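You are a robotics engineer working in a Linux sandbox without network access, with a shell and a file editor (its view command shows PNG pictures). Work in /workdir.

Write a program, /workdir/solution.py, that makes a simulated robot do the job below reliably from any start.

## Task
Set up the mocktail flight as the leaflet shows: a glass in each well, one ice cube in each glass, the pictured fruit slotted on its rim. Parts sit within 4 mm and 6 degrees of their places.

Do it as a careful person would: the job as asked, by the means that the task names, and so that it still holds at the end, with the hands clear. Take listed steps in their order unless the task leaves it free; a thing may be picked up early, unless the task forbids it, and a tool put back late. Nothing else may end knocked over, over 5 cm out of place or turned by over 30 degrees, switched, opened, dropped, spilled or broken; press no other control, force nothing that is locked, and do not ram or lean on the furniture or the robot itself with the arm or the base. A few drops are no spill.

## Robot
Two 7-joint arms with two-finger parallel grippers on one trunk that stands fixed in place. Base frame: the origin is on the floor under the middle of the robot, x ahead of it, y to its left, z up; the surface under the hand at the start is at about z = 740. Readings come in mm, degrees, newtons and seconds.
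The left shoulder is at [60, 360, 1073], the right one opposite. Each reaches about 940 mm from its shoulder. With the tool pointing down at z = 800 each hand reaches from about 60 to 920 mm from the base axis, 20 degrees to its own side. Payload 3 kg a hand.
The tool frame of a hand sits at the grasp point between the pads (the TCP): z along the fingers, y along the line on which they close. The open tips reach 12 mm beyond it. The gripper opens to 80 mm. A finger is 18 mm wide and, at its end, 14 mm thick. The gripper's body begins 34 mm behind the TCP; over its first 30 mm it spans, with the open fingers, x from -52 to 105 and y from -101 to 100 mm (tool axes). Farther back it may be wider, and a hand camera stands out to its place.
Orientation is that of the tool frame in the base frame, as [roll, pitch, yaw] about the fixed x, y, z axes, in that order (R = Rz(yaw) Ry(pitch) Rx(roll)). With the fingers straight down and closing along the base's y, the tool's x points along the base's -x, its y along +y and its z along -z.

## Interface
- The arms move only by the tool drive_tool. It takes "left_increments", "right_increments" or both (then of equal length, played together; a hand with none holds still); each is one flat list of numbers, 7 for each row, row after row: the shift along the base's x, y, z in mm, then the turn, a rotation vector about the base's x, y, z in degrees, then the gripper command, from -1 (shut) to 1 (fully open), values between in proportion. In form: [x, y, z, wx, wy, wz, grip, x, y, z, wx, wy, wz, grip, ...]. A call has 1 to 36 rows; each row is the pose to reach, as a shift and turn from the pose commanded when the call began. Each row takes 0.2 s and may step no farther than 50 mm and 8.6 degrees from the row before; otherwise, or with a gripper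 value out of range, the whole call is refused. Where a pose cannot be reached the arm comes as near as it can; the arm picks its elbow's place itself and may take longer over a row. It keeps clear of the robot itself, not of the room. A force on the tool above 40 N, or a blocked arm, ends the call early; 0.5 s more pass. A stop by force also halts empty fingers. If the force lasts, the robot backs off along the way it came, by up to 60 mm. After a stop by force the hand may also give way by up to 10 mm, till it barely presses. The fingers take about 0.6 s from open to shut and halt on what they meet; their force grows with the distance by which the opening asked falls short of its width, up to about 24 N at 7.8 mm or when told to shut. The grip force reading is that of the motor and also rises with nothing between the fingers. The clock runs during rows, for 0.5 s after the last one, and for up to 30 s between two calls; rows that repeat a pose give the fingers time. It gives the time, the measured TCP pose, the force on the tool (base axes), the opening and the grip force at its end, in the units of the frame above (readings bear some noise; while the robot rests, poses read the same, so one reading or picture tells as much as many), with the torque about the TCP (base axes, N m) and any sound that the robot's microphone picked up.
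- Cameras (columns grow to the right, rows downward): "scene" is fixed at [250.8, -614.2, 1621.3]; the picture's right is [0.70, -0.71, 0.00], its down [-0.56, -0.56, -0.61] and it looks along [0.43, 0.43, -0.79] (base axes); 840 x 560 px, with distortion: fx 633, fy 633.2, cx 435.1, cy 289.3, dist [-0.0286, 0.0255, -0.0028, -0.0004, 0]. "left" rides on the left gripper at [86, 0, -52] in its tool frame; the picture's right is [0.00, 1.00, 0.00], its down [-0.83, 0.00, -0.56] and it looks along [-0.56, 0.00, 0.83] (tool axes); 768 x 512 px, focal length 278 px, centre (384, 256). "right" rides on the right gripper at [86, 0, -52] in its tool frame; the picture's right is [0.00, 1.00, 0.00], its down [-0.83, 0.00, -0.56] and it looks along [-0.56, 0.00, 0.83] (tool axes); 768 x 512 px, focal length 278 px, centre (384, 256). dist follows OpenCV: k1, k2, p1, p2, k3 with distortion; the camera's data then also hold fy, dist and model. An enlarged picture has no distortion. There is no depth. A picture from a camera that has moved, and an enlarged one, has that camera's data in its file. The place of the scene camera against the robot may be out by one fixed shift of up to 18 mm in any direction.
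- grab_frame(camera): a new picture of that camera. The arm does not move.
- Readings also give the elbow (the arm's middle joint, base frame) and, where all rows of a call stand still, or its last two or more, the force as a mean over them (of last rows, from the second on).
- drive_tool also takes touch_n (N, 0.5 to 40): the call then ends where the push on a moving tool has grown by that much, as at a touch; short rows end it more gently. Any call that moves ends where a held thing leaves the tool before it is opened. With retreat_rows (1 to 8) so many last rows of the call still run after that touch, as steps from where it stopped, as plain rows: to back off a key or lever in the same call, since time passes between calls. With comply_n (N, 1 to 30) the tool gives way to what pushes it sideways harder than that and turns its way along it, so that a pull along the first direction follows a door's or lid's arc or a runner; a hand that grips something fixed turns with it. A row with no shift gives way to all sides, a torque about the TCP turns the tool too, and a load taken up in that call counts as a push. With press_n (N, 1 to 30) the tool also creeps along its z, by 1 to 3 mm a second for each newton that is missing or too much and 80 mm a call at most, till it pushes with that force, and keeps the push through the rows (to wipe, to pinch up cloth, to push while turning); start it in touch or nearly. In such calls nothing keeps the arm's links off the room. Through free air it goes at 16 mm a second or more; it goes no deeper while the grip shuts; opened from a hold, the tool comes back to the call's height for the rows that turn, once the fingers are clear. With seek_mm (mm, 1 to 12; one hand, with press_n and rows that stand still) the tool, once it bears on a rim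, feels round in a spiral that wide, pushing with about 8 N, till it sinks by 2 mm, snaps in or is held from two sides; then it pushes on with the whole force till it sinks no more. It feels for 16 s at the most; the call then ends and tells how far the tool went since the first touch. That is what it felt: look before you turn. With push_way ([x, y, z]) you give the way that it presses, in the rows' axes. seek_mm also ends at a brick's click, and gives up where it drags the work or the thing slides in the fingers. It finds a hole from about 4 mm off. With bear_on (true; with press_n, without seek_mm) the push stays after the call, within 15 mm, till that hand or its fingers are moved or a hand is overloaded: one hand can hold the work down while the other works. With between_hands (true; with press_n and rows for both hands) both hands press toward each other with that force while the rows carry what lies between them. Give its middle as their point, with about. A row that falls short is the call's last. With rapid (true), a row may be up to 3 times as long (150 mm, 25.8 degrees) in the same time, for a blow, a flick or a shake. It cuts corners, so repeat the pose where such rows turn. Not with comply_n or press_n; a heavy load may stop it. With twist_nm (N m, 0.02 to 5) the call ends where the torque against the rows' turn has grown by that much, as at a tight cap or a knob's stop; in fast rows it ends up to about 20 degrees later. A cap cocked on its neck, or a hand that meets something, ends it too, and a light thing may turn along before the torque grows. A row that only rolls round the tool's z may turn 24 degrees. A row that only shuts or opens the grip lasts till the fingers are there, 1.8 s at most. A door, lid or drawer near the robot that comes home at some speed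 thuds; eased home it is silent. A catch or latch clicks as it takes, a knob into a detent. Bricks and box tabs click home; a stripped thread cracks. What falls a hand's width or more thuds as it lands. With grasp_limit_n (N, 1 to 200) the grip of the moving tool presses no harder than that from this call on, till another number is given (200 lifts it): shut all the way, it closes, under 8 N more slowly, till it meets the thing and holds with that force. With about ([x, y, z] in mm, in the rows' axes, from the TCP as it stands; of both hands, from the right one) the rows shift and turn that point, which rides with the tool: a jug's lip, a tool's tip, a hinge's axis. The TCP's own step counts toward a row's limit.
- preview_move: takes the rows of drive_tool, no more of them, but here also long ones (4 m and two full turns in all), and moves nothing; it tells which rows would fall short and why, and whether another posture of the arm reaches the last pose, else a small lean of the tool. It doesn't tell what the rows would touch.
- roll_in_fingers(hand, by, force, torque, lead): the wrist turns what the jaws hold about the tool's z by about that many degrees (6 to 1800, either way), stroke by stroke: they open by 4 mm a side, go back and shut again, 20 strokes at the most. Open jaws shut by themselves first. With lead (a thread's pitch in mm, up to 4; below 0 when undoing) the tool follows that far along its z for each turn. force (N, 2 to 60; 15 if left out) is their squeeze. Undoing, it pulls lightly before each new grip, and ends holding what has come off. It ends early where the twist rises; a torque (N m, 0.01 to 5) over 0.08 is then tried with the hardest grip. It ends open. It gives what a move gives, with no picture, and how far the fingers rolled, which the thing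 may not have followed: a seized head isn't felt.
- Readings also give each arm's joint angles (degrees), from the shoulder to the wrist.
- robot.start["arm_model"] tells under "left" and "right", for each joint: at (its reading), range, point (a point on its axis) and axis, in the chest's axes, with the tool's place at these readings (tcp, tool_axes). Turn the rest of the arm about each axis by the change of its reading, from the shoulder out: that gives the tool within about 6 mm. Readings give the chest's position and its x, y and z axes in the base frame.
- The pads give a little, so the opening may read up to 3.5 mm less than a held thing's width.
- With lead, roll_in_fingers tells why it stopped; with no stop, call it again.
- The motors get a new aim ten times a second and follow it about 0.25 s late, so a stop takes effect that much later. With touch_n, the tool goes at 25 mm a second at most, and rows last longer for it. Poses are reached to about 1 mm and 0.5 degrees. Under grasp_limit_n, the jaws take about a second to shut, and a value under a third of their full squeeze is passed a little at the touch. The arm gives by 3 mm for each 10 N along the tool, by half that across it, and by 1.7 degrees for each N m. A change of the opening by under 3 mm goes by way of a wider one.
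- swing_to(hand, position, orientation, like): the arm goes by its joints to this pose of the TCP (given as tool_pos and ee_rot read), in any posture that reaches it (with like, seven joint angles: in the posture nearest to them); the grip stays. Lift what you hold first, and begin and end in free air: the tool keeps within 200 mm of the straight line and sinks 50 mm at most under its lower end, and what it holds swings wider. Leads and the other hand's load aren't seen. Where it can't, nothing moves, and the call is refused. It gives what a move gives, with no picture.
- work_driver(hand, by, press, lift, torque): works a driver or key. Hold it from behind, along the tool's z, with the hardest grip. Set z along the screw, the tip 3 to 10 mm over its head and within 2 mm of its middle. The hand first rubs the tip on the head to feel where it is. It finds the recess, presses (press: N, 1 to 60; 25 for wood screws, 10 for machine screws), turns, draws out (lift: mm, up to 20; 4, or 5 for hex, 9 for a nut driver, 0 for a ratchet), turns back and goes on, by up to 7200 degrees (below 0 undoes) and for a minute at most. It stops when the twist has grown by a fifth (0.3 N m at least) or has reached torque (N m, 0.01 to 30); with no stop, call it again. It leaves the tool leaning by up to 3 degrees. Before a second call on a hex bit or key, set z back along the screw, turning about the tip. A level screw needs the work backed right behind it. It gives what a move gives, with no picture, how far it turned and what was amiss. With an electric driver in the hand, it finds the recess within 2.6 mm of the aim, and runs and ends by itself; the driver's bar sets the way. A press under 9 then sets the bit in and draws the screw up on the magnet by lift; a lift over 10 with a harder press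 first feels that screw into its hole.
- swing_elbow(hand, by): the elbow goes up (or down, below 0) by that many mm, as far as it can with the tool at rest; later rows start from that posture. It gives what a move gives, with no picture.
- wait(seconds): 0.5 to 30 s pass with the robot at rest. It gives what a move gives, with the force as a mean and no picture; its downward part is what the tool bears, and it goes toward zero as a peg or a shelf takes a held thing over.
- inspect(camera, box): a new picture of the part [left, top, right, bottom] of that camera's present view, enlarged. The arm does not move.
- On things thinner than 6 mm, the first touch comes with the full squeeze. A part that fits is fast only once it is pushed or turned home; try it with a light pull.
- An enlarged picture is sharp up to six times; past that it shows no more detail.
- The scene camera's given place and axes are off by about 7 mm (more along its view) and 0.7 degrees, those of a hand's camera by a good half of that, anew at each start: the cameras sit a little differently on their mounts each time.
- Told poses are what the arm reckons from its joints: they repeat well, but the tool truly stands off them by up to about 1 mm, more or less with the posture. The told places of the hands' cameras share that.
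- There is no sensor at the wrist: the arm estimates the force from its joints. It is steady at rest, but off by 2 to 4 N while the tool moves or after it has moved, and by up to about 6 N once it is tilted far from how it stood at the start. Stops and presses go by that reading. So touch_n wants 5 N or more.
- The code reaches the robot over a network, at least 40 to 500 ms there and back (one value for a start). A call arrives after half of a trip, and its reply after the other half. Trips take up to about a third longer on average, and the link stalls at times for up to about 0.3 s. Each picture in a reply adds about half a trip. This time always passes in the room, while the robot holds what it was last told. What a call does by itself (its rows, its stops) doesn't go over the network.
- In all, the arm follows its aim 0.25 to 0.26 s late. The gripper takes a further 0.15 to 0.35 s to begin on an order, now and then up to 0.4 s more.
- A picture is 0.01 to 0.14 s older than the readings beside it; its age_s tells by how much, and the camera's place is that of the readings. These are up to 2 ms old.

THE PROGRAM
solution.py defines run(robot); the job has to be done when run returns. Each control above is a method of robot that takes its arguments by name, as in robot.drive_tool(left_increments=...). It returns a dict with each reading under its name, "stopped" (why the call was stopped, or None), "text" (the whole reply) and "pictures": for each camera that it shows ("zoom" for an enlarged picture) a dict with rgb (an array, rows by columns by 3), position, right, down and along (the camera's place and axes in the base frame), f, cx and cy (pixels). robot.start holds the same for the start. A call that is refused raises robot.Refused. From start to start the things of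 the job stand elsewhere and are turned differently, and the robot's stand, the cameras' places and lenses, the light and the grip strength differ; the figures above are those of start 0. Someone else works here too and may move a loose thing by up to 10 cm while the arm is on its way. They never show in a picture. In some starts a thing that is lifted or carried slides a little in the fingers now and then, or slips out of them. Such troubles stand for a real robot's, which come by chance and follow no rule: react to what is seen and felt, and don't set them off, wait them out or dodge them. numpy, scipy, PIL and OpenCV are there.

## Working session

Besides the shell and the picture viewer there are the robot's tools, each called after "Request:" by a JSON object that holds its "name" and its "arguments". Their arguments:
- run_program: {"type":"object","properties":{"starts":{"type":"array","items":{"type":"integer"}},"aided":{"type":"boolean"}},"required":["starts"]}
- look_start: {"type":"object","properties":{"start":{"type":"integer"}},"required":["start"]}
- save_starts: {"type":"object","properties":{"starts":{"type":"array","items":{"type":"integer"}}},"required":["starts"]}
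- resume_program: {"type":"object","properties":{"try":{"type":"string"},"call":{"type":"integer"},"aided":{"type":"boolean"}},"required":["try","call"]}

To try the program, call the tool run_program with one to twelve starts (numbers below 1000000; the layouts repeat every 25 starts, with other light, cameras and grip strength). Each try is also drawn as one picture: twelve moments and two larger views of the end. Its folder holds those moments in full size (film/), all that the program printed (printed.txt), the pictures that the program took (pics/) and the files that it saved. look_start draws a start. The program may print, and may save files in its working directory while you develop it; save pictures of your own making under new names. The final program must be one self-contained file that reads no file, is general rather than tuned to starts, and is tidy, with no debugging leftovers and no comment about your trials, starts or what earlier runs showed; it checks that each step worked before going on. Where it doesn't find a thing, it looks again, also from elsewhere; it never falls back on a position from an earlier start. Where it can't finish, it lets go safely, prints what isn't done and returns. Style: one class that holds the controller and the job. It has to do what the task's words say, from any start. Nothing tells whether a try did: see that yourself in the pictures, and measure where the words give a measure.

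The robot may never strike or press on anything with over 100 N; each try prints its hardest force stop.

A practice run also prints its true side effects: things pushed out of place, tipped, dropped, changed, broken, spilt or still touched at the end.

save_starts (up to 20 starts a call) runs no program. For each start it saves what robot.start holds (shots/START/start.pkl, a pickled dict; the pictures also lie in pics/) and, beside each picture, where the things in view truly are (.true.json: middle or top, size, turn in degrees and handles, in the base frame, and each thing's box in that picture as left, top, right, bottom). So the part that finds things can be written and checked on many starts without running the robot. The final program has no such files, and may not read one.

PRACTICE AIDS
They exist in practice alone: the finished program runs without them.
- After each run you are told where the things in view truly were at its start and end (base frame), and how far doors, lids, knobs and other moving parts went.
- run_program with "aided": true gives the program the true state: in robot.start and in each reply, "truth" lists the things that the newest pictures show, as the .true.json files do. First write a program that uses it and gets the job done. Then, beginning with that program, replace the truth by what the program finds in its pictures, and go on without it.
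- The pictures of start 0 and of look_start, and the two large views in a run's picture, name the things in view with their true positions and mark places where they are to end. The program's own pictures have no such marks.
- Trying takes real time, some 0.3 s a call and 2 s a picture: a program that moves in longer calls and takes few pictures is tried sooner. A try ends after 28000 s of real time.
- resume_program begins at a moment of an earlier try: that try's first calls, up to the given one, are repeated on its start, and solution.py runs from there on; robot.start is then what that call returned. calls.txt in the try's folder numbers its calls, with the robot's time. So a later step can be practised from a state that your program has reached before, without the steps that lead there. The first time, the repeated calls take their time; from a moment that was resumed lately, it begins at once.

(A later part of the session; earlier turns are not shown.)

Request:
{"name": "run_program", "arguments": {"starts": [174,175,176,177,178,179,180,181,182,183,184,185], "aided": false}}

```text
start 174: the program ran to its end; ended at 981 s after 550 calls; force stops 0; side effects: none; picture: runs/040_start174/film.png
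truly, at the start (base frame, mm): flight board middle [844.0, 60.0, 750.0], turned -97.0 degrees; tasting glass middle [581.0, 175.0, 777.0], turned 32.0 degrees; small ice cube middle [915.0, -387.0, 750.0], turned 40.0 degrees; lime wheel middle [698.0, -66.0, 785.0], turned -90.0 degrees; tasting glass middle [621.0, 474.0, 777.0], turned -63.0 degrees; small ice cube middle [553.0, -146.0, 750.0], turned 40.0 degrees; watermelon wedge middle [626.0, -67.0, 782.0], turned -90.0 degrees; tasting glass middle [694.0, 346.0, 777.0], turned 107.0 degrees; small ice cube middle [609.0, -474.0, 750.0], turned 63.0 degrees; lemon wheel middle [698.0, -236.0, 785.0], turned -90.0 degrees; tasting glass middle [657.0, 53.0, 777.0], turned -95.0 degrees; small ice cube middle [821.0, -372.0, 750.0], turned -151.0 degrees; kiwi slice middle [626.0, -152.0, 785.0], turned -90.0 degrees; tasting glass middle [689.0, 206.0, 777.0], turned -12.0 degrees; small ice cube middle [603.0, -366.0, 754.0], turned 10.0 degrees; orange wheel middle [626.0, -237.0, 785.0], turned -90.0 degrees
truly, at the end (base frame, mm): flight board middle [844.0, 60.0, 750.0], turned -97.0 degrees; tasting glass middle [852.0, -25.0, 789.0], turned 37.0 degrees; small ice cube middle [843.0, -111.0, 773.0], turned 84.0 degrees; lime wheel middle [881.0, 216.0, 824.0], turned -97.0 degrees; tasting glass middle [873.0, 152.0, 789.0], turned -87.0 degrees; small ice cube middle [832.0, -198.0, 773.0], turned -7.0 degrees; watermelon wedge middle [871.0, 128.0, 821.0], turned -96.0 degrees; tasting glass middle [864.0, 65.0, 789.0], turned 101.0 degrees; lemon wheel middle [863.0, 41.0, 824.0], turned -95.0 degrees; tasting glass middle [832.0, -198.0, 789.0], turned -118.0 degrees; kiwi slice middle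 [850.0, -49.0, 824.0], turned -97.0 degrees; tasting glass middle [842.0, -111.0, 789.0], turned -48.0 degrees; orange wheel middle [842.0, -135.0, 824.0], turned -96.0 degrees; tasting glass middle [883.0, 240.0, 789.0], turned 76.0 degrees; pineapple wedge middle [830.0, -222.0, 821.0], turned -96.0 degrees; ice plate middle [650.0, -355.0, 746.0], turned 0.0 degrees
glass for well 1: the glass is not where it was
The flight is set up.

start 175: the program ran to its end; ended at 856 s after 464 calls; force stops 0; side effects: none; picture: runs/040_start175/film.png
truly, at the start (base frame, mm): flight board middle [838.0, -40.0, 750.0], turned 82.0 degrees; tasting glass middle [663.0, 301.0, 777.0], turned -66.0 degrees; small ice cube middle [894.0, -488.0, 750.0], turned 145.0 degrees; lime wheel middle [688.0, -123.0, 785.0], turned -94.0 degrees; tasting glass middle [674.0, 108.0, 777.0], turned 98.0 degrees; small ice cube middle [831.0, -488.0, 750.0], turned 46.0 degrees; watermelon wedge middle [616.0, -119.0, 782.0], turned -94.0 degrees; tasting glass middle [570.0, 438.0, 777.0], turned -34.0 degrees; small ice cube middle [544.0, -202.0, 750.0], turned 111.0 degrees; lemon wheel middle [677.0, -293.0, 785.0], turned -94.0 degrees; tasting glass middle [670.0, 210.0, 777.0], turned 64.0 degrees; small ice cube middle [642.0, -416.0, 754.0], turned 94.0 degrees; kiwi slice middle [611.0, -203.0, 785.0], turned -94.0 degrees; tasting glass middle [621.0, 5.0, 777.0], turned -15.0 degrees; small ice cube middle [622.0, -561.0, 750.0], turned -29.0 degrees; orange wheel middle [606.0, -288.0, 785.0], turned -94.0 degrees
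truly, at the end (base frame, mm): flight board middle [838.0, -40.0, 750.0], turned 82.0 degrees; tasting glass middle [829.0, 43.0, 789.0], turned -84.0 degrees; small ice cube middle [843.0, 132.0, 773.0], turned 172.0 degrees; lime wheel middle [797.0, -195.0, 824.0], turned -98.0 degrees; tasting glass middle [817.0, -44.0, 789.0], turned 80.0 degrees; watermelon wedge middle [809.0, -108.0, 821.0], turned -98.0 degrees; tasting glass middle [854.0, 218.0, 789.0], turned -82.0 degrees; small ice cube middle [854.0, 217.0, 773.0], turned 82.0 degrees; lemon wheel middle [822.0, -21.0, 824.0], turned -100.0 degrees; tasting glass middle [805.0, -131.0, 789.0], turned 34.0 degrees; tasting glass middle [793.0, -218.0, 789.0], turned -37.0 degrees; orange wheel middle [847.0, 155.0, 824.0], turned -99.0 degrees; tasting glass middle [842.0, 131.0, 789.0], turned -103.0 degrees; pineapple wedge middle [858.0, 241.0, 821.0], turned -98.0 degrees; ice plate middle [650.0, -455.0, 746.0], turned 0.0 degrees; garnish holder middle [647.0, -206.0, 764.0], turned -94.0 degrees
The flight is set up.

start 176: the program ran to its end; ended at 1376 s after 731 calls; force stops 0; side effects: none; picture: runs/040_start176/film.png
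truly, at the start (base frame, mm): flight board middle [848.0, 88.0, 750.0], turned -99.0 degrees; tasting glass middle [548.0, 75.0, 777.0], turned 140.0 degrees; small ice cube middle [783.0, -521.0, 750.0], turned -63.0 degrees; lime wheel middle [672.0, -155.0, 785.0], turned -88.0 degrees; tasting glass middle [632.0, 0.0, 777.0], turned -87.0 degrees; small ice cube middle [544.0, -261.0, 750.0], turned -115.0 degrees; watermelon wedge middle [600.0, -158.0, 782.0], turned -88.0 degrees; tasting glass middle [594.0, 441.0, 777.0], turned -81.0 degrees; small ice cube middle [629.0, -587.0, 750.0], turned -98.0 degrees; lemon wheel middle [679.0, -325.0, 785.0], turned -88.0 degrees; tasting glass middle [690.0, 147.0, 777.0], turned 42.0 degrees; small ice cube middle [746.0, -366.0, 750.0], turned 139.0 degrees; kiwi slice middle [604.0, -243.0, 785.0], turned -88.0 degrees; tasting glass middle [685.0, 257.0, 777.0], turned -161.0 degrees; small ice cube middle [749.0, -314.0, 750.0], turned 45.0 degrees; orange wheel middle [607.0, -328.0, 785.0], turned -88.0 degrees
truly, at the end (base frame, mm): flight board middle [848.0, 88.0, 750.0], turned -99.0 degrees; tasting glass middle [853.0, 4.0, 789.0], turned 122.0 degrees; small ice cube middle [867.0, 91.0, 773.0], turned 81.0 degrees; lime wheel middle [893.0, 242.0, 824.0], turned -96.0 degrees; tasting glass middle [825.0, -171.0, 789.0], turned -102.0 degrees; watermelon wedge middle [878.0, 156.0, 821.0], turned -99.0 degrees; tasting glass middle [882.0, 179.0, 789.0], turned -93.0 degrees; lemon wheel middle [865.0, 67.0, 824.0], turned -99.0 degrees; tasting glass middle [839.0, -81.0, 789.0], turned 19.0 degrees; small ice cube middle [839.0, -81.0, 773.0], turned 167.0 degrees; kiwi slice middle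 [850.0, -19.0, 824.0], turned -99.0 degrees; tasting glass middle [895.0, 265.0, 789.0], turned -161.0 degrees; small ice cube middle [825.0, -171.0, 773.0], turned 81.0 degrees; orange wheel middle [837.0, -105.0, 824.0], turned -99.0 degrees; tasting glass middle [868.0, 91.0, 789.0], turned -61.0 degrees; pineapple wedge middle [821.0, -195.0, 821.0], turned -99.0 degrees
glass for well 3: the glass slipped out of the fingers
cube for well 2: the cube is not where it was
cube for well 3: the cube slipped out of the fingers
The flight is set up.

start 177: the program ran to its end; ended at 868 s after 503 calls; force stops 0; side effects: none; picture: runs/040_start177/film.png
truly, at the start (base frame, mm): flight board middle [809.0, 46.0, 750.0], turned -92.0 degrees; tasting glass middle [679.0, 63.0, 777.0], turned -172.0 degrees; small ice cube middle [859.0, -441.0, 750.0], turned 107.0 degrees; lime wheel middle [663.0, -45.0, 785.0], turned -95.0 degrees; tasting glass middle [608.0, 163.0, 777.0], turned 14.0 degrees; small ice cube middle [582.0, -489.0, 750.0], turned 92.0 degrees; watermelon wedge middle [591.0, -40.0, 782.0], turned -95.0 degrees; tasting glass middle [563.0, 359.0, 777.0], turned 108.0 degrees; small ice cube middle [690.0, -531.0, 750.0], turned 58.0 degrees; lemon wheel middle [650.0, -215.0, 785.0], turned -95.0 degrees; tasting glass middle [826.0, 470.0, 777.0], turned -162.0 degrees; small ice cube middle [582.0, -398.0, 754.0], turned 49.0 degrees; kiwi slice middle [584.0, -124.0, 785.0], turned -95.0 degrees; tasting glass middle [590.0, 249.0, 777.0], turned -156.0 degrees; small ice cube middle [528.0, -302.0, 750.0], turned 109.0 degrees; orange wheel middle [578.0, -209.0, 785.0], turned -95.0 degrees
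truly, at the end (base frame, mm): flight board middle [809.0, 46.0, 750.0], turned -92.0 degrees; tasting glass middle [821.0, -125.0, 789.0], turned 170.0 degrees; small ice cube middle [822.0, -124.0, 773.0], turned -179.0 degrees; tasting glass middle [820.0, -212.0, 789.0], turned -22.0 degrees; tasting glass middle [831.0, 140.0, 789.0], turned 61.0 degrees; small ice cube middle [820.0, -213.0, 773.0], turned 92.0 degrees; orange wheel middle [822.0, -149.0, 824.0], turned -92.0 degrees; tasting glass middle [834.0, 228.0, 789.0], turned 96.0 degrees; pineapple wedge middle [819.0, -236.0, 821.0], turned -92.0 degrees; ice plate middle [650.0, -355.0, 746.0], turned 0.0 degrees; garnish holder middle [620.0, -127.0, 764.0], turned -95.0 degrees
The flight is set up.

start 178: the program ran to its end; ended at 1084 s after 607 calls; force stops 0; side effects: none; picture: runs/040_start178/film.png
truly, at the start (base frame, mm): flight board middle [870.0, 143.0, 750.0], turned -83.0 degrees; tasting glass middle [722.0, 409.0, 777.0], turned -91.0 degrees; small ice cube middle [636.0, 69.0, 750.0], turned -92.0 degrees; lime wheel middle [721.0, -5.0, 785.0], turned -90.0 degrees; tasting glass middle [636.0, 403.0, 777.0], turned -72.0 degrees; small ice cube middle [587.0, -373.0, 750.0], turned 19.0 degrees; watermelon wedge middle [649.0, -5.0, 782.0], turned -90.0 degrees; tasting glass middle [614.0, 138.0, 777.0], turned -8.0 degrees; small ice cube middle [593.0, -160.0, 750.0], turned -11.0 degrees; lemon wheel middle [721.0, -175.0, 785.0], turned -90.0 degrees; tasting glass middle [701.0, 313.0, 777.0], turned -18.0 degrees; small ice cube middle [803.0, -234.0, 750.0], turned 66.0 degrees; kiwi slice middle [649.0, -90.0, 785.0], turned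 -90.0 degrees; tasting glass middle [709.0, 101.0, 777.0], turned 43.0 degrees; small ice cube middle [912.0, -258.0, 750.0], turned -11.0 degrees; orange wheel middle [649.0, -175.0, 785.0], turned -90.0 degrees
truly, at the end (base frame, mm): flight board middle [841.0, 144.0, 750.0], turned -81.0 degrees; tasting glass middle [844.0, 241.0, 789.0], turned -103.0 degrees; tasting glass middle [858.0, 154.0, 789.0], turned -90.0 degrees; tasting glass middle [885.0, -21.0, 789.0], turned -14.0 degrees; small ice cube middle [898.0, -108.0, 773.0], turned 99.0 degrees; tasting glass middle [898.0, -108.0, 789.0], turned 49.0 degrees; orange wheel middle [890.0, -44.0, 824.0], turned -81.0 degrees; tasting glass middle [831.0, 328.0, 789.0], turned 135.0 degrees; small ice cube middle [885.0, -21.0, 773.0], turned 99.0 degrees; pineapple wedge middle [902.0, -132.0, 821.0], turned -81.0 degrees; ice plate middle [711.0, -324.0, 746.0], turned 4.0 degrees; garnish holder middle [685.0, -90.0, 764.0], turned -90.0 degrees
glass for well 4: the glass slipped out of the fingers
The flight is set up.

start 179: the program ran to its end; ended at 1022 s after 476 calls; force stops 0; side effects: none; picture: runs/040_start179/film.png
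truly, at the start (base frame, mm): flight board middle [866.0, -115.0, 750.0], turned 85.0 degrees; tasting glass middle [662.0, 18.0, 777.0], turned 157.0 degrees; small ice cube middle [618.0, -524.0, 750.0], turned -163.0 degrees; lime wheel middle [700.0, -92.0, 785.0], turned -91.0 degrees; tasting glass middle [698.0, 442.0, 777.0], turned -136.0 degrees; small ice cube middle [559.0, -192.0, 750.0], turned 6.0 degrees; watermelon wedge middle [628.0, -90.0, 782.0], turned -91.0 degrees; tasting glass middle [734.0, 270.0, 777.0], turned 91.0 degrees; small ice cube middle [630.0, -450.0, 754.0], turned -105.0 degrees; lemon wheel middle [695.0, -262.0, 785.0], turned -91.0 degrees; tasting glass middle [579.0, 17.0, 777.0], turned 30.0 degrees; small ice cube middle [596.0, -360.0, 754.0], turned 20.0 degrees; kiwi slice middle [626.0, -175.0, 785.0], turned -91.0 degrees; tasting glass middle [623.0, 337.0, 777.0], turned -160.0 degrees; small ice cube middle [854.0, -545.0, 750.0], turned -24.0 degrees; orange wheel middle [623.0, -260.0, 785.0], turned -91.0 degrees
truly, at the end (base frame, mm): flight board middle [866.0, -115.0, 750.0], turned 85.0 degrees; tasting glass middle [829.0, -295.0, 789.0], turned 127.0 degrees; lime wheel middle [833.0, -271.0, 824.0], turned -96.0 degrees; tasting glass middle [870.0, 144.0, 789.0], turned -160.0 degrees; small ice cube middle [870.0, 144.0, 773.0], turned -6.0 degrees; watermelon wedge middle [839.0, -184.0, 821.0], turned -95.0 degrees; tasting glass middle [854.0, -32.0, 789.0], turned 49.0 degrees; lemon wheel middle [848.0, -96.0, 824.0], turned -96.0 degrees; tasting glass middle [845.0, -120.0, 789.0], turned 8.0 degrees; kiwi slice middle [857.0, -8.0, 824.0], turned -98.0 degrees; tasting glass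 middle [862.0, 57.0, 789.0], turned -166.0 degrees; small ice cube middle [862.0, 56.0, 773.0], turned -5.0 degrees; orange wheel middle [866.0, 81.0, 824.0], turned -95.0 degrees; tasting glass middle [837.0, -208.0, 789.0], turned 47.0 degrees; pineapple wedge middle [873.0, 169.0, 821.0], turned -96.0 degrees; ice plate middle [665.0, -408.0, 746.0], turned -4.0 degrees
The flight is set up.

start 180: the program ran to its end; ended at 939 s after 495 calls; force stops 0; side effects: none; picture: runs/040_start180/film.png
truly, at the start (base frame, mm): flight board middle [800.0, -12.0, 750.0], turned -90.0 degrees; tasting glass middle [756.0, 378.0, 777.0], turned -64.0 degrees; small ice cube middle [569.0, -508.0, 750.0], turned -53.0 degrees; lime wheel middle [692.0, -123.0, 785.0], turned -91.0 degrees; tasting glass middle [647.0, 391.0, 777.0], turned -66.0 degrees; small ice cube middle [599.0, -579.0, 750.0], turned -62.0 degrees; watermelon wedge middle [620.0, -122.0, 782.0], turned -91.0 degrees; tasting glass middle [641.0, 476.0, 777.0], turned -174.0 degrees; small ice cube middle [793.0, -429.0, 750.0], turned -137.0 degrees; lemon wheel middle [689.0, -293.0, 785.0], turned -91.0 degrees; tasting glass middle [591.0, 217.0, 777.0], turned -37.0 degrees; small ice cube middle [547.0, -352.0, 750.0], turned 132.0 degrees; kiwi slice middle [618.0, -207.0, 785.0], turned -91.0 degrees; tasting glass middle [663.0, -40.0, 777.0], turned 175.0 degrees; small ice cube middle [934.0, -394.0, 750.0], turned 156.0 degrees; orange wheel middle [617.0, -292.0, 785.0], turned -91.0 degrees
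truly, at the end (base frame, mm): flight board middle [800.0, -13.0, 750.0], turned -90.0 degrees; tasting glass middle [818.0, 171.0, 789.0], turned -89.0 degrees; tasting glass middle [819.0, 83.0, 789.0], turned 138.0 degrees; tasting glass middle [819.0, -183.0, 789.0], turned -67.0 degrees; small ice cube middle [819.0, -269.0, 773.0], turned -180.0 degrees; tasting glass middle [819.0, -270.0, 789.0], turned 157.0 degrees; small ice cube middle [819.0, -184.0, 773.0], turned -180.0 degrees; orange wheel middle [821.0, -207.0, 824.0], turned -90.0 degrees; pineapple wedge middle [819.0, -294.0, 821.0], turned -90.0 degrees; ice plate middle [659.0, -413.0, 746.0], turned -3.0 degrees; garnish holder middle [654.0, -208.0, 764.0], turned -91.0 degrees
The flight is set up.

start 181: the program ran to its end; ended at 988 s after 426 calls; force stops 0; side effects: none; picture: runs/040_start181/film.png
truly, at the start (base frame, mm): flight board middle [838.0, -46.0, 750.0], turned 91.0 degrees; tasting glass middle [671.0, 318.0, 777.0], turned -100.0 degrees; small ice cube middle [551.0, -138.0, 750.0], turned 32.0 degrees; lime wheel middle [682.0, -106.0, 785.0], turned -89.0 degrees; tasting glass middle [788.0, 334.0, 777.0], turned -139.0 degrees; small ice cube middle [641.0, -468.0, 754.0], turned 41.0 degrees; watermelon wedge middle [610.0, -108.0, 782.0], turned -89.0 degrees; tasting glass middle [573.0, 231.0, 777.0], turned 19.0 degrees; small ice cube middle [745.0, -281.0, 750.0], turned -173.0 degrees; lemon wheel middle [687.0, -276.0, 785.0], turned -89.0 degrees; tasting glass middle [659.0, 78.0, 777.0], turned -27.0 degrees; small ice cube middle [574.0, -397.0, 754.0], turned -34.0 degrees; kiwi slice middle [613.0, -193.0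, 785.0], turned -89.0 degrees; tasting glass middle [704.0, -11.0, 777.0], turned -51.0 degrees; small ice cube middle [582.0, -521.0, 750.0], turned -133.0 degrees; orange wheel middle [615.0, -278.0, 785.0], turned -89.0 degrees
truly, at the end (base frame, mm): flight board middle [838.0, -46.0, 750.0], turned 91.0 degrees; tasting glass middle [815.0, 124.0, 789.0], turned -112.0 degrees; small ice cube middle [816.0, 123.0, 773.0], turned 1.0 degrees; lime wheel middle [824.0, -207.0, 824.0], turned -89.0 degrees; tasting glass middle [817.0, 36.0, 789.0], turned -157.0 degrees; small ice cube middle [819.0, -53.0, 773.0], turned 91.0 degrees; watermelon wedge middle [821.0, -117.0, 821.0], turned -88.0 degrees; tasting glass middle [819.0, -53.0, 789.0], turned -11.0 degrees; small ice cube middle [821.0, -142.0, 773.0], turned -179.0 degrees; lemon wheel middle [819.0, -29.0, 824.0], turned -89.0 degrees; tasting glass middle [823.0, -231.0, 789.0], turned -46.0 degrees; kiwi slice middle [818.0, 61.0, 824.0], turned -89.0 degrees; tasting glass middle [820.0, -142.0, 789.0], turned -63.0 degrees; small ice cube middle [818.0, 36.0, 773.0], turned 2.0 degrees; orange wheel middle [816.0, 148.0, 824.0], turned -89.0 degrees; tasting glass middle [813.0, 212.0, 789.0], turned 74.0 degrees
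The flight is set up.

start 182: the program ran to its end; ended at 1366 s after 625 calls; force stops 0; side effects: none; picture: runs/040_start182/film.png
truly, at the start (base frame, mm): flight board middle [863.0, 9.0, 750.0], turned -97.0 degrees; tasting glass middle [677.0, 229.0, 777.0], turned 89.0 degrees; small ice cube middle [816.0, -440.0, 750.0], turned 94.0 degrees; lime wheel middle [677.0, -68.0, 785.0], turned -104.0 degrees; tasting glass middle [586.0, 387.0, 777.0], turned 44.0 degrees; small ice cube middle [557.0, -479.0, 750.0], turned -130.0 degrees; watermelon wedge middle [607.0, -50.0, 782.0], turned -104.0 degrees; tasting glass middle [870.0, 402.0, 777.0], turned 125.0 degrees; small ice cube middle [631.0, -479.0, 750.0], turned -44.0 degrees; lemon wheel middle [636.0, -233.0, 785.0], turned -104.0 degrees; tasting glass middle [732.0, 379.0, 777.0], turned 51.0 degrees; small ice cube middle [680.0, -396.0, 754.0], turned 40.0 degrees; kiwi slice middle [586.0, -133.0, 785.0], turned -104.0 degrees; tasting glass middle [617.0, 102.0, 777.0], turned -9.0 degrees; small ice cube middle [772.0, -367.0, 750.0], turned -50.0 degrees; orange wheel middle [566.0, -215.0, 785.0], turned -104.0 degrees
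truly, at the end (base frame, mm): flight board middle [851.0, 8.0, 750.0], turned -98.0 degrees; tasting glass middle [857.0, -77.0, 789.0], turned 70.0 degrees; small ice cube middle [896.0, 185.0, 773.0], turned 82.0 degrees; lime wheel middle [895.0, 161.0, 824.0], turned -98.0 degrees; tasting glass middle [896.0, 185.0, 789.0], turned 14.0 degrees; small ice cube middle [871.0, 13.0, 773.0], turned -98.0 degrees; watermelon wedge middle [881.0, 74.0, 821.0], turned -99.0 degrees; tasting glass middle [884.0, 98.0, 789.0], turned 119.0 degrees; small ice cube middle [883.0, 99.0, 773.0], turned -8.0 degrees; lemon wheel middle [868.0, -11.0, 824.0], turned -98.0 degrees; tasting glass middle [871.0, 13.0, 789.0], turned -12.0 degrees; small ice cube middle [844.0, -162.0, 773.0], turned 81.0 degrees; kiwi slice middle [854.0, -101.0, 824.0], turned -99.0 degrees; tasting glass middle [830.0, -250.0, 789.0], turned -39.0 degrees; small ice cube middle [857.0, -78.0, 773.0], turned 82.0 degrees; orange wheel middle [840.0, -187.0, 824.0], turned -98.0 degrees
The flight is set up.

start 183: the program ran to its end; ended at 973 s after 477 calls; force stops 0; side effects: none; picture: runs/040_start183/film.png
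truly, at the start (base frame, mm): flight board middle [841.0, -23.0, 750.0], turned 101.0 degrees; tasting glass middle [663.0, 32.0, 777.0], turned -113.0 degrees; small ice cube middle [540.0, -462.0, 750.0], turned 20.0 degrees; lime wheel middle [660.0, -188.0, 785.0], turned -94.0 degrees; tasting glass middle [560.0, 181.0, 777.0], turned 177.0 degrees; small ice cube middle [796.0, -414.0, 750.0], turned -143.0 degrees; watermelon wedge middle [589.0, -183.0, 782.0], turned -94.0 degrees; tasting glass middle [665.0, 273.0, 777.0], turned 10.0 degrees; small ice cube middle [679.0, -544.0, 754.0], turned 53.0 degrees; lemon wheel middle [649.0, -357.0, 785.0], turned -94.0 degrees; tasting glass middle [601.0, -67.0, 777.0], turned 96.0 degrees; small ice cube middle [778.0, -502.0, 750.0], turned -42.0 degrees; kiwi slice middle [583.0, -268.0, 785.0], turned -94.0 degrees; tasting glass middle [663.0, 136.0, 777.0], turned 155.0 degrees; small ice cube middle [523.0, -308.0, 750.0], turned 92.0 degrees; orange wheel middle [578.0, -353.0, 785.0], turned -94.0 degrees
truly, at the end (base frame, mm): flight board middle [841.0, -23.0, 750.0], turned 101.0 degrees; tasting glass middle [840.0, -119.0, 789.0], turned -131.0 degrees; lime wheel middle [854.0, -182.0, 824.0], turned -79.0 degrees; tasting glass middle [772.0, 227.0, 789.0], turned 165.0 degrees; watermelon wedge middle [836.0, -96.0, 821.0], turned -78.0 degrees; tasting glass middle [806.0, 54.0, 789.0], turned -2.0 degrees; lemon wheel middle [819.0, -10.0, 824.0], turned -80.0 degrees; tasting glass middle [823.0, -33.0, 789.0], turned 91.0 degrees; kiwi slice middle [802.0, 77.0, 824.0], turned -80.0 degrees; tasting glass middle [857.0, -206.0, 789.0], turned 125.0 degrees; small ice cube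 middle [772.0, 227.0, 773.0], turned 101.0 degrees; orange wheel middle [784.0, 165.0, 824.0], turned -79.0 degrees; tasting glass middle [788.0, 141.0, 789.0], turned -154.0 degrees; small ice cube middle [789.0, 141.0, 773.0], turned -168.0 degrees; pineapple wedge middle [767.0, 251.0, 821.0], turned -80.0 degrees; ice plate middle [650.0, -505.0, 746.0], turned 0.0 degrees
The flight is set up.

start 184: the program ran to its end; ended at 1335 s after 642 calls; force stops 0; side effects: none; picture: runs/040_start184/film.png
truly, at the start (base frame, mm): flight board middle [847.0, 96.0, 750.0], turned -81.0 degrees; tasting glass middle [593.0, 166.0, 777.0], turned 73.0 degrees; small ice cube middle [866.0, -518.0, 750.0], turned 142.0 degrees; lime wheel middle [681.0, -119.0, 785.0], turned -92.0 degrees; tasting glass middle [699.0, 267.0, 777.0], turned 5.0 degrees; small ice cube middle [643.0, -539.0, 750.0], turned 44.0 degrees; watermelon wedge middle [609.0, -116.0, 782.0], turned -92.0 degrees; tasting glass middle [654.0, 346.0, 777.0], turned 174.0 degrees; small ice cube middle [540.0, -532.0, 750.0], turned 135.0 degrees; lemon wheel middle [674.0, -289.0, 785.0], turned -92.0 degrees; tasting glass middle [578.0, 77.0, 777.0], turned -93.0 degrees; small ice cube middle [844.0, -336.0, 750.0], turned -2.0 degrees; kiwi slice middle [605.0, -201.0, 785.0], turned -92.0 degrees; tasting glass middle [650.0, -8.0, 777.0], turned -167.0 degrees; small ice cube middle [591.0, -537.0, 750.0], turned -54.0 degrees; orange wheel middle [602.0, -286.0, 785.0], turned -92.0 degrees
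truly, at the end (base frame, mm): flight board middle [831.0, 97.0, 750.0], turned -80.0 degrees; tasting glass middle [879.0, -67.0, 789.0], turned 62.0 degrees; tasting glass middle [820.0, 280.0, 789.0], turned 8.0 degrees; small ice cube middle [819.0, 280.0, 773.0], turned -80.0 degrees; tasting glass middle [833.0, 194.0, 789.0], turned 101.0 degrees; tasting glass middle [893.0, -155.0, 789.0], turned -94.0 degrees; small ice cube middle [879.0, -66.0, 773.0], turned 5.0 degrees; kiwi slice middle [868.0, -3.0, 824.0], turned -80.0 degrees; tasting glass middle [863.0, 21.0, 789.0], turned -153.0 degrees; orange wheel middle [884.0, -90.0, 824.0], turned -80.0 degrees; tasting glass middle [848.0, 106.0, 789.0], turned -151.0 degrees; small ice cube middle [894.0, -155.0, 773.0], turned -80.0 degrees; pineapple wedge middle [897.0, -178.0, 821.0], turned -80.0 degrees; ice plate middle [650.0, -405.0, 746.0], turned 0.0 degrees; garnish holder middle [641.0, -203.0, 764.0], turned -92.0 degrees
glass for well 3: the glass is not where it was
cube for well 1: the cube slipped out of the fingers
The flight is set up.

start 185: the program ran to its end; ended at 1313 s after 623 calls; force stops 0; side effects: none; picture: runs/040_start185/film.png
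truly, at the start (base frame, mm): flight board middle [894.0, 150.0, 750.0], turned -89.0 degrees; tasting glass middle [665.0, 420.0, 777.0], turned -11.0 degrees; small ice cube middle [667.0, 58.0, 750.0], turned 132.0 degrees; lime wheel middle [721.0, -5.0, 785.0], turned -90.0 degrees; tasting glass middle [763.0, 204.0, 777.0], turned -66.0 degrees; small ice cube middle [594.0, -106.0, 750.0], turned 104.0 degrees; watermelon wedge middle [649.0, -5.0, 782.0], turned -90.0 degrees; tasting glass middle [772.0, 635.0, 777.0], turned -155.0 degrees; small ice cube middle [820.0, -361.0, 750.0], turned 38.0 degrees; lemon wheel middle [721.0, -175.0, 785.0], turned -90.0 degrees; tasting glass middle [749.0, 116.0, 777.0], turned 27.0 degrees; small ice cube middle [652.0, -432.0, 750.0], turned 4.0 degrees; kiwi slice middle [649.0, -90.0, 785.0], turned -90.0 degrees; tasting glass middle [660.0, 122.0, 777.0], turned -85.0 degrees; small ice cube middle [583.0, -322.0, 750.0], turned 169.0 degrees; orange wheel middle [649.0, -175.0, 785.0], turned -90.0 degrees
truly, at the end (base frame, mm): flight board middle [854.0, 151.0, 750.0], turned -87.0 degrees; tasting glass middle [877.0, 70.0, 789.0], turned -22.0 degrees; small ice cube middle [883.0, -18.0, 773.0], turned -176.0 degrees; lime wheel middle [867.0, 311.0, 824.0], turned -88.0 degrees; tasting glass middle [873.0, 159.0, 789.0], turned -66.0 degrees; watermelon wedge middle [869.0, 224.0, 821.0], turned -87.0 degrees; tasting glass middle [864.0, 334.0, 789.0], turned -178.0 degrees; lemon wheel middle [875.0, 135.0, 824.0], turned -88.0 degrees; tasting glass middle [882.0, -17.0, 789.0], turned 21.0 degrees; kiwi slice middle [879.0, 46.0, 824.0], turned -87.0 degrees; tasting glass middle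 [887.0, -106.0, 789.0], turned -78.0 degrees; orange wheel middle [885.0, -41.0, 824.0], turned -87.0 degrees; tasting glass middle [868.0, 247.0, 789.0], turned -177.0 degrees; small ice cube middle [886.0, -106.0, 773.0], turned 91.0 degrees; pineapple wedge middle [888.0, -130.0, 821.0], turned -87.0 degrees; ice plate middle [711.0, -320.0, 746.0], turned 4.0 degrees
The flight is set up.
```

View /workdir/runs/040_start177/film.png

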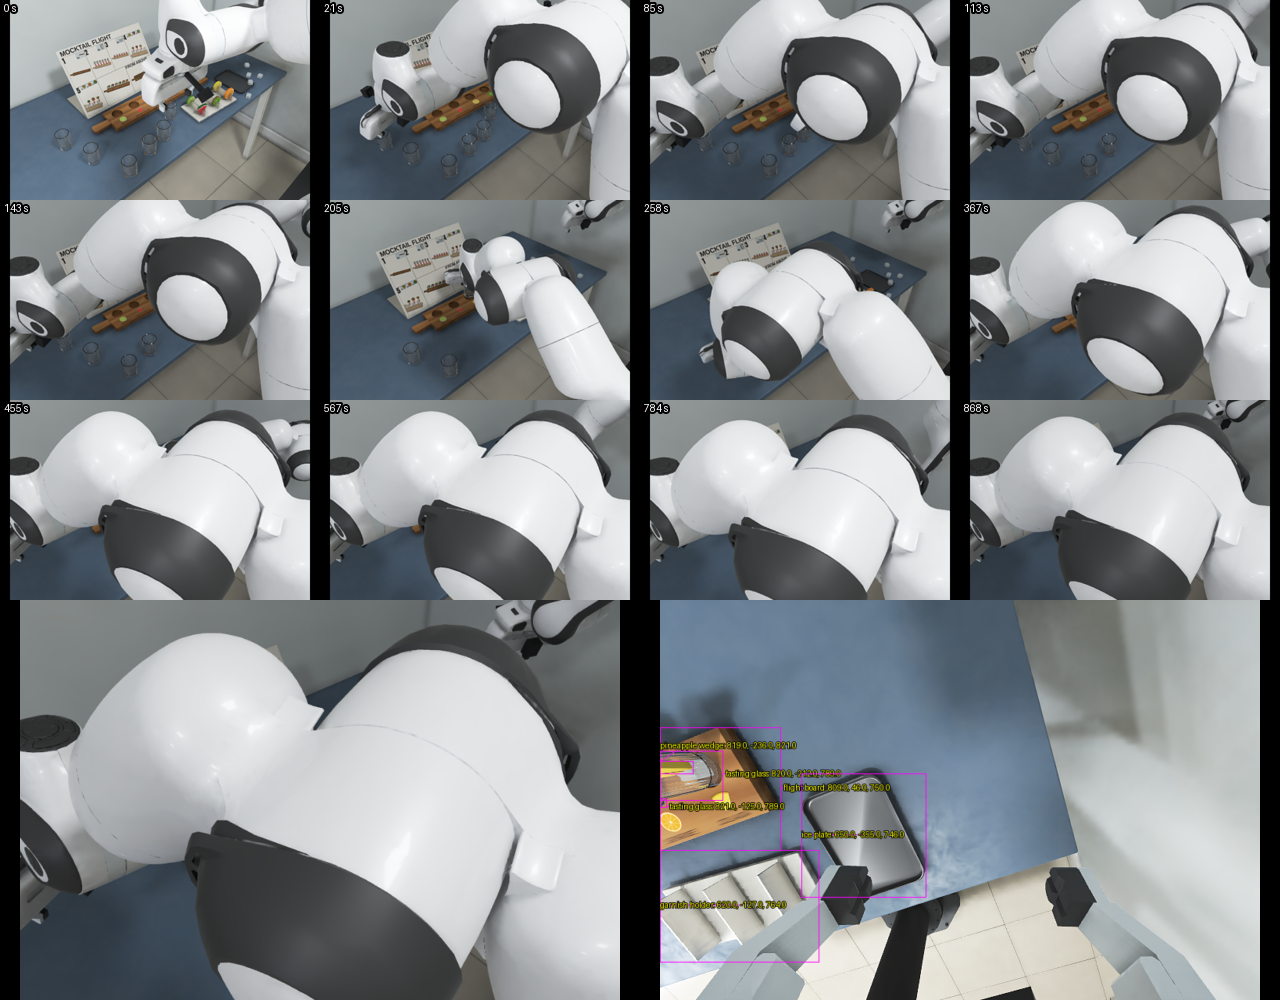

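```bash
cd /workdir; ls runs/040_start177 runs/040_start177/film; ls runs/040_start177/pics | tail -24; tail -12 runs/040_start177/calls.txt | cut -c1-200; sed -n '/def run_job\|def finish\|def build/,$p' solution.py | tail -90
```

```text
runs/040_start177:
calls.txt
film
film.png
pics
printed.txt
solution.py

runs/040_start177/film:
00_0s.png
01_21s.png
02_85s.png
03_113s.png
04_143s.png
05_205s.png
06_258s.png
07_367s.png
08_455s.png
09_567s.png
10_784s.png
11_868s.png
498_zoom.json
498_zoom.png
507_zoom.json
507_zoom.png
516_zoom.json
516_zoom.png
518_zoom.json
518_zoom.png
526_zoom.json
526_zoom.png
535_zoom.json
535_zoom.png
538_zoom.json
538_zoom.png
540_zoom.json
540_zoom.png
542_zoom.json
542_zoom.png
544_zoom.json
544_zoom.png
546_zoom.json
546_zoom.png
549_zoom.json
549_zoom.png
492 849.7 s drive_tool
493 849.8 s inspect
494 852.0 s drive_tool
495 852.0 s inspect
496 854.2 s drive_tool
497 854.3 s inspect
498 859.5 s drive_tool
499 862.5 s drive_tool
500 862.6 s inspect
501 864.4 s drive_tool
502 865.1 s drive_tool
503 868.1 s drive_tool
    def build(self):
        if self.attempt("looking round", self.get_ready):
            self.attempt("board", self.bring_board_in_reach)
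            for step in LEAFLET_STEPS:
                self.serve_all(self.order_of(step))
            for index, kind in enumerate(FRUITS):
                if (kind, index) in self.sound:
                    self.attempt(f"last look at well {index + 1}", self.serve, kind, index)
        self.troubled = False
        if not self.attempt("clearing the hands", self.withdraw):
            print("Not done: the hands are not clear.")
        undone = [f"{kind} for well {index + 1}" for index, fruit in enumerate(FRUITS)
                  for kind in ("glass", "cube", fruit) if (kind, index) not in self.sound & self.placed]
        print("Not done: " + ", ".join(undone) + "." if undone else "The flight is set up.")


def run(robot):
    FlightBuilder(robot).build()
```

```bash
cd /workdir && cat > tmp/last.py <<'EOF'
import glob,sys,cv2,numpy as np
run=sys.argv[1]; starts=sys.argv[3:]
rows=[]
for s in starts:
    fs=sorted(glob.glob(f'runs/{run}_start{s}/pics/*_zoom.png'),key=lambda f:int(f.split('/')[-1].split('_')[0]))[-6:]
    ims=[cv2.resize(cv2.imread(f),(330,250),interpolation=cv2.INTER_AREA) for f in fs]
    cv2.putText(ims[0],s,(4,20),0,0.7,(0,255,255),2)
    rows.append(np.hstack(ims))
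cv2.imwrite(sys.argv[2],np.vstack(rows))
EOF
python tmp/last.py 040 tmp/a.png 174 175 176 177 178 179; python tmp/last.py 040 tmp/b.png 180 181 182 183 184 185; cmp solution.py runs/040_start177/solution.py && echo same
```

```text
same
```

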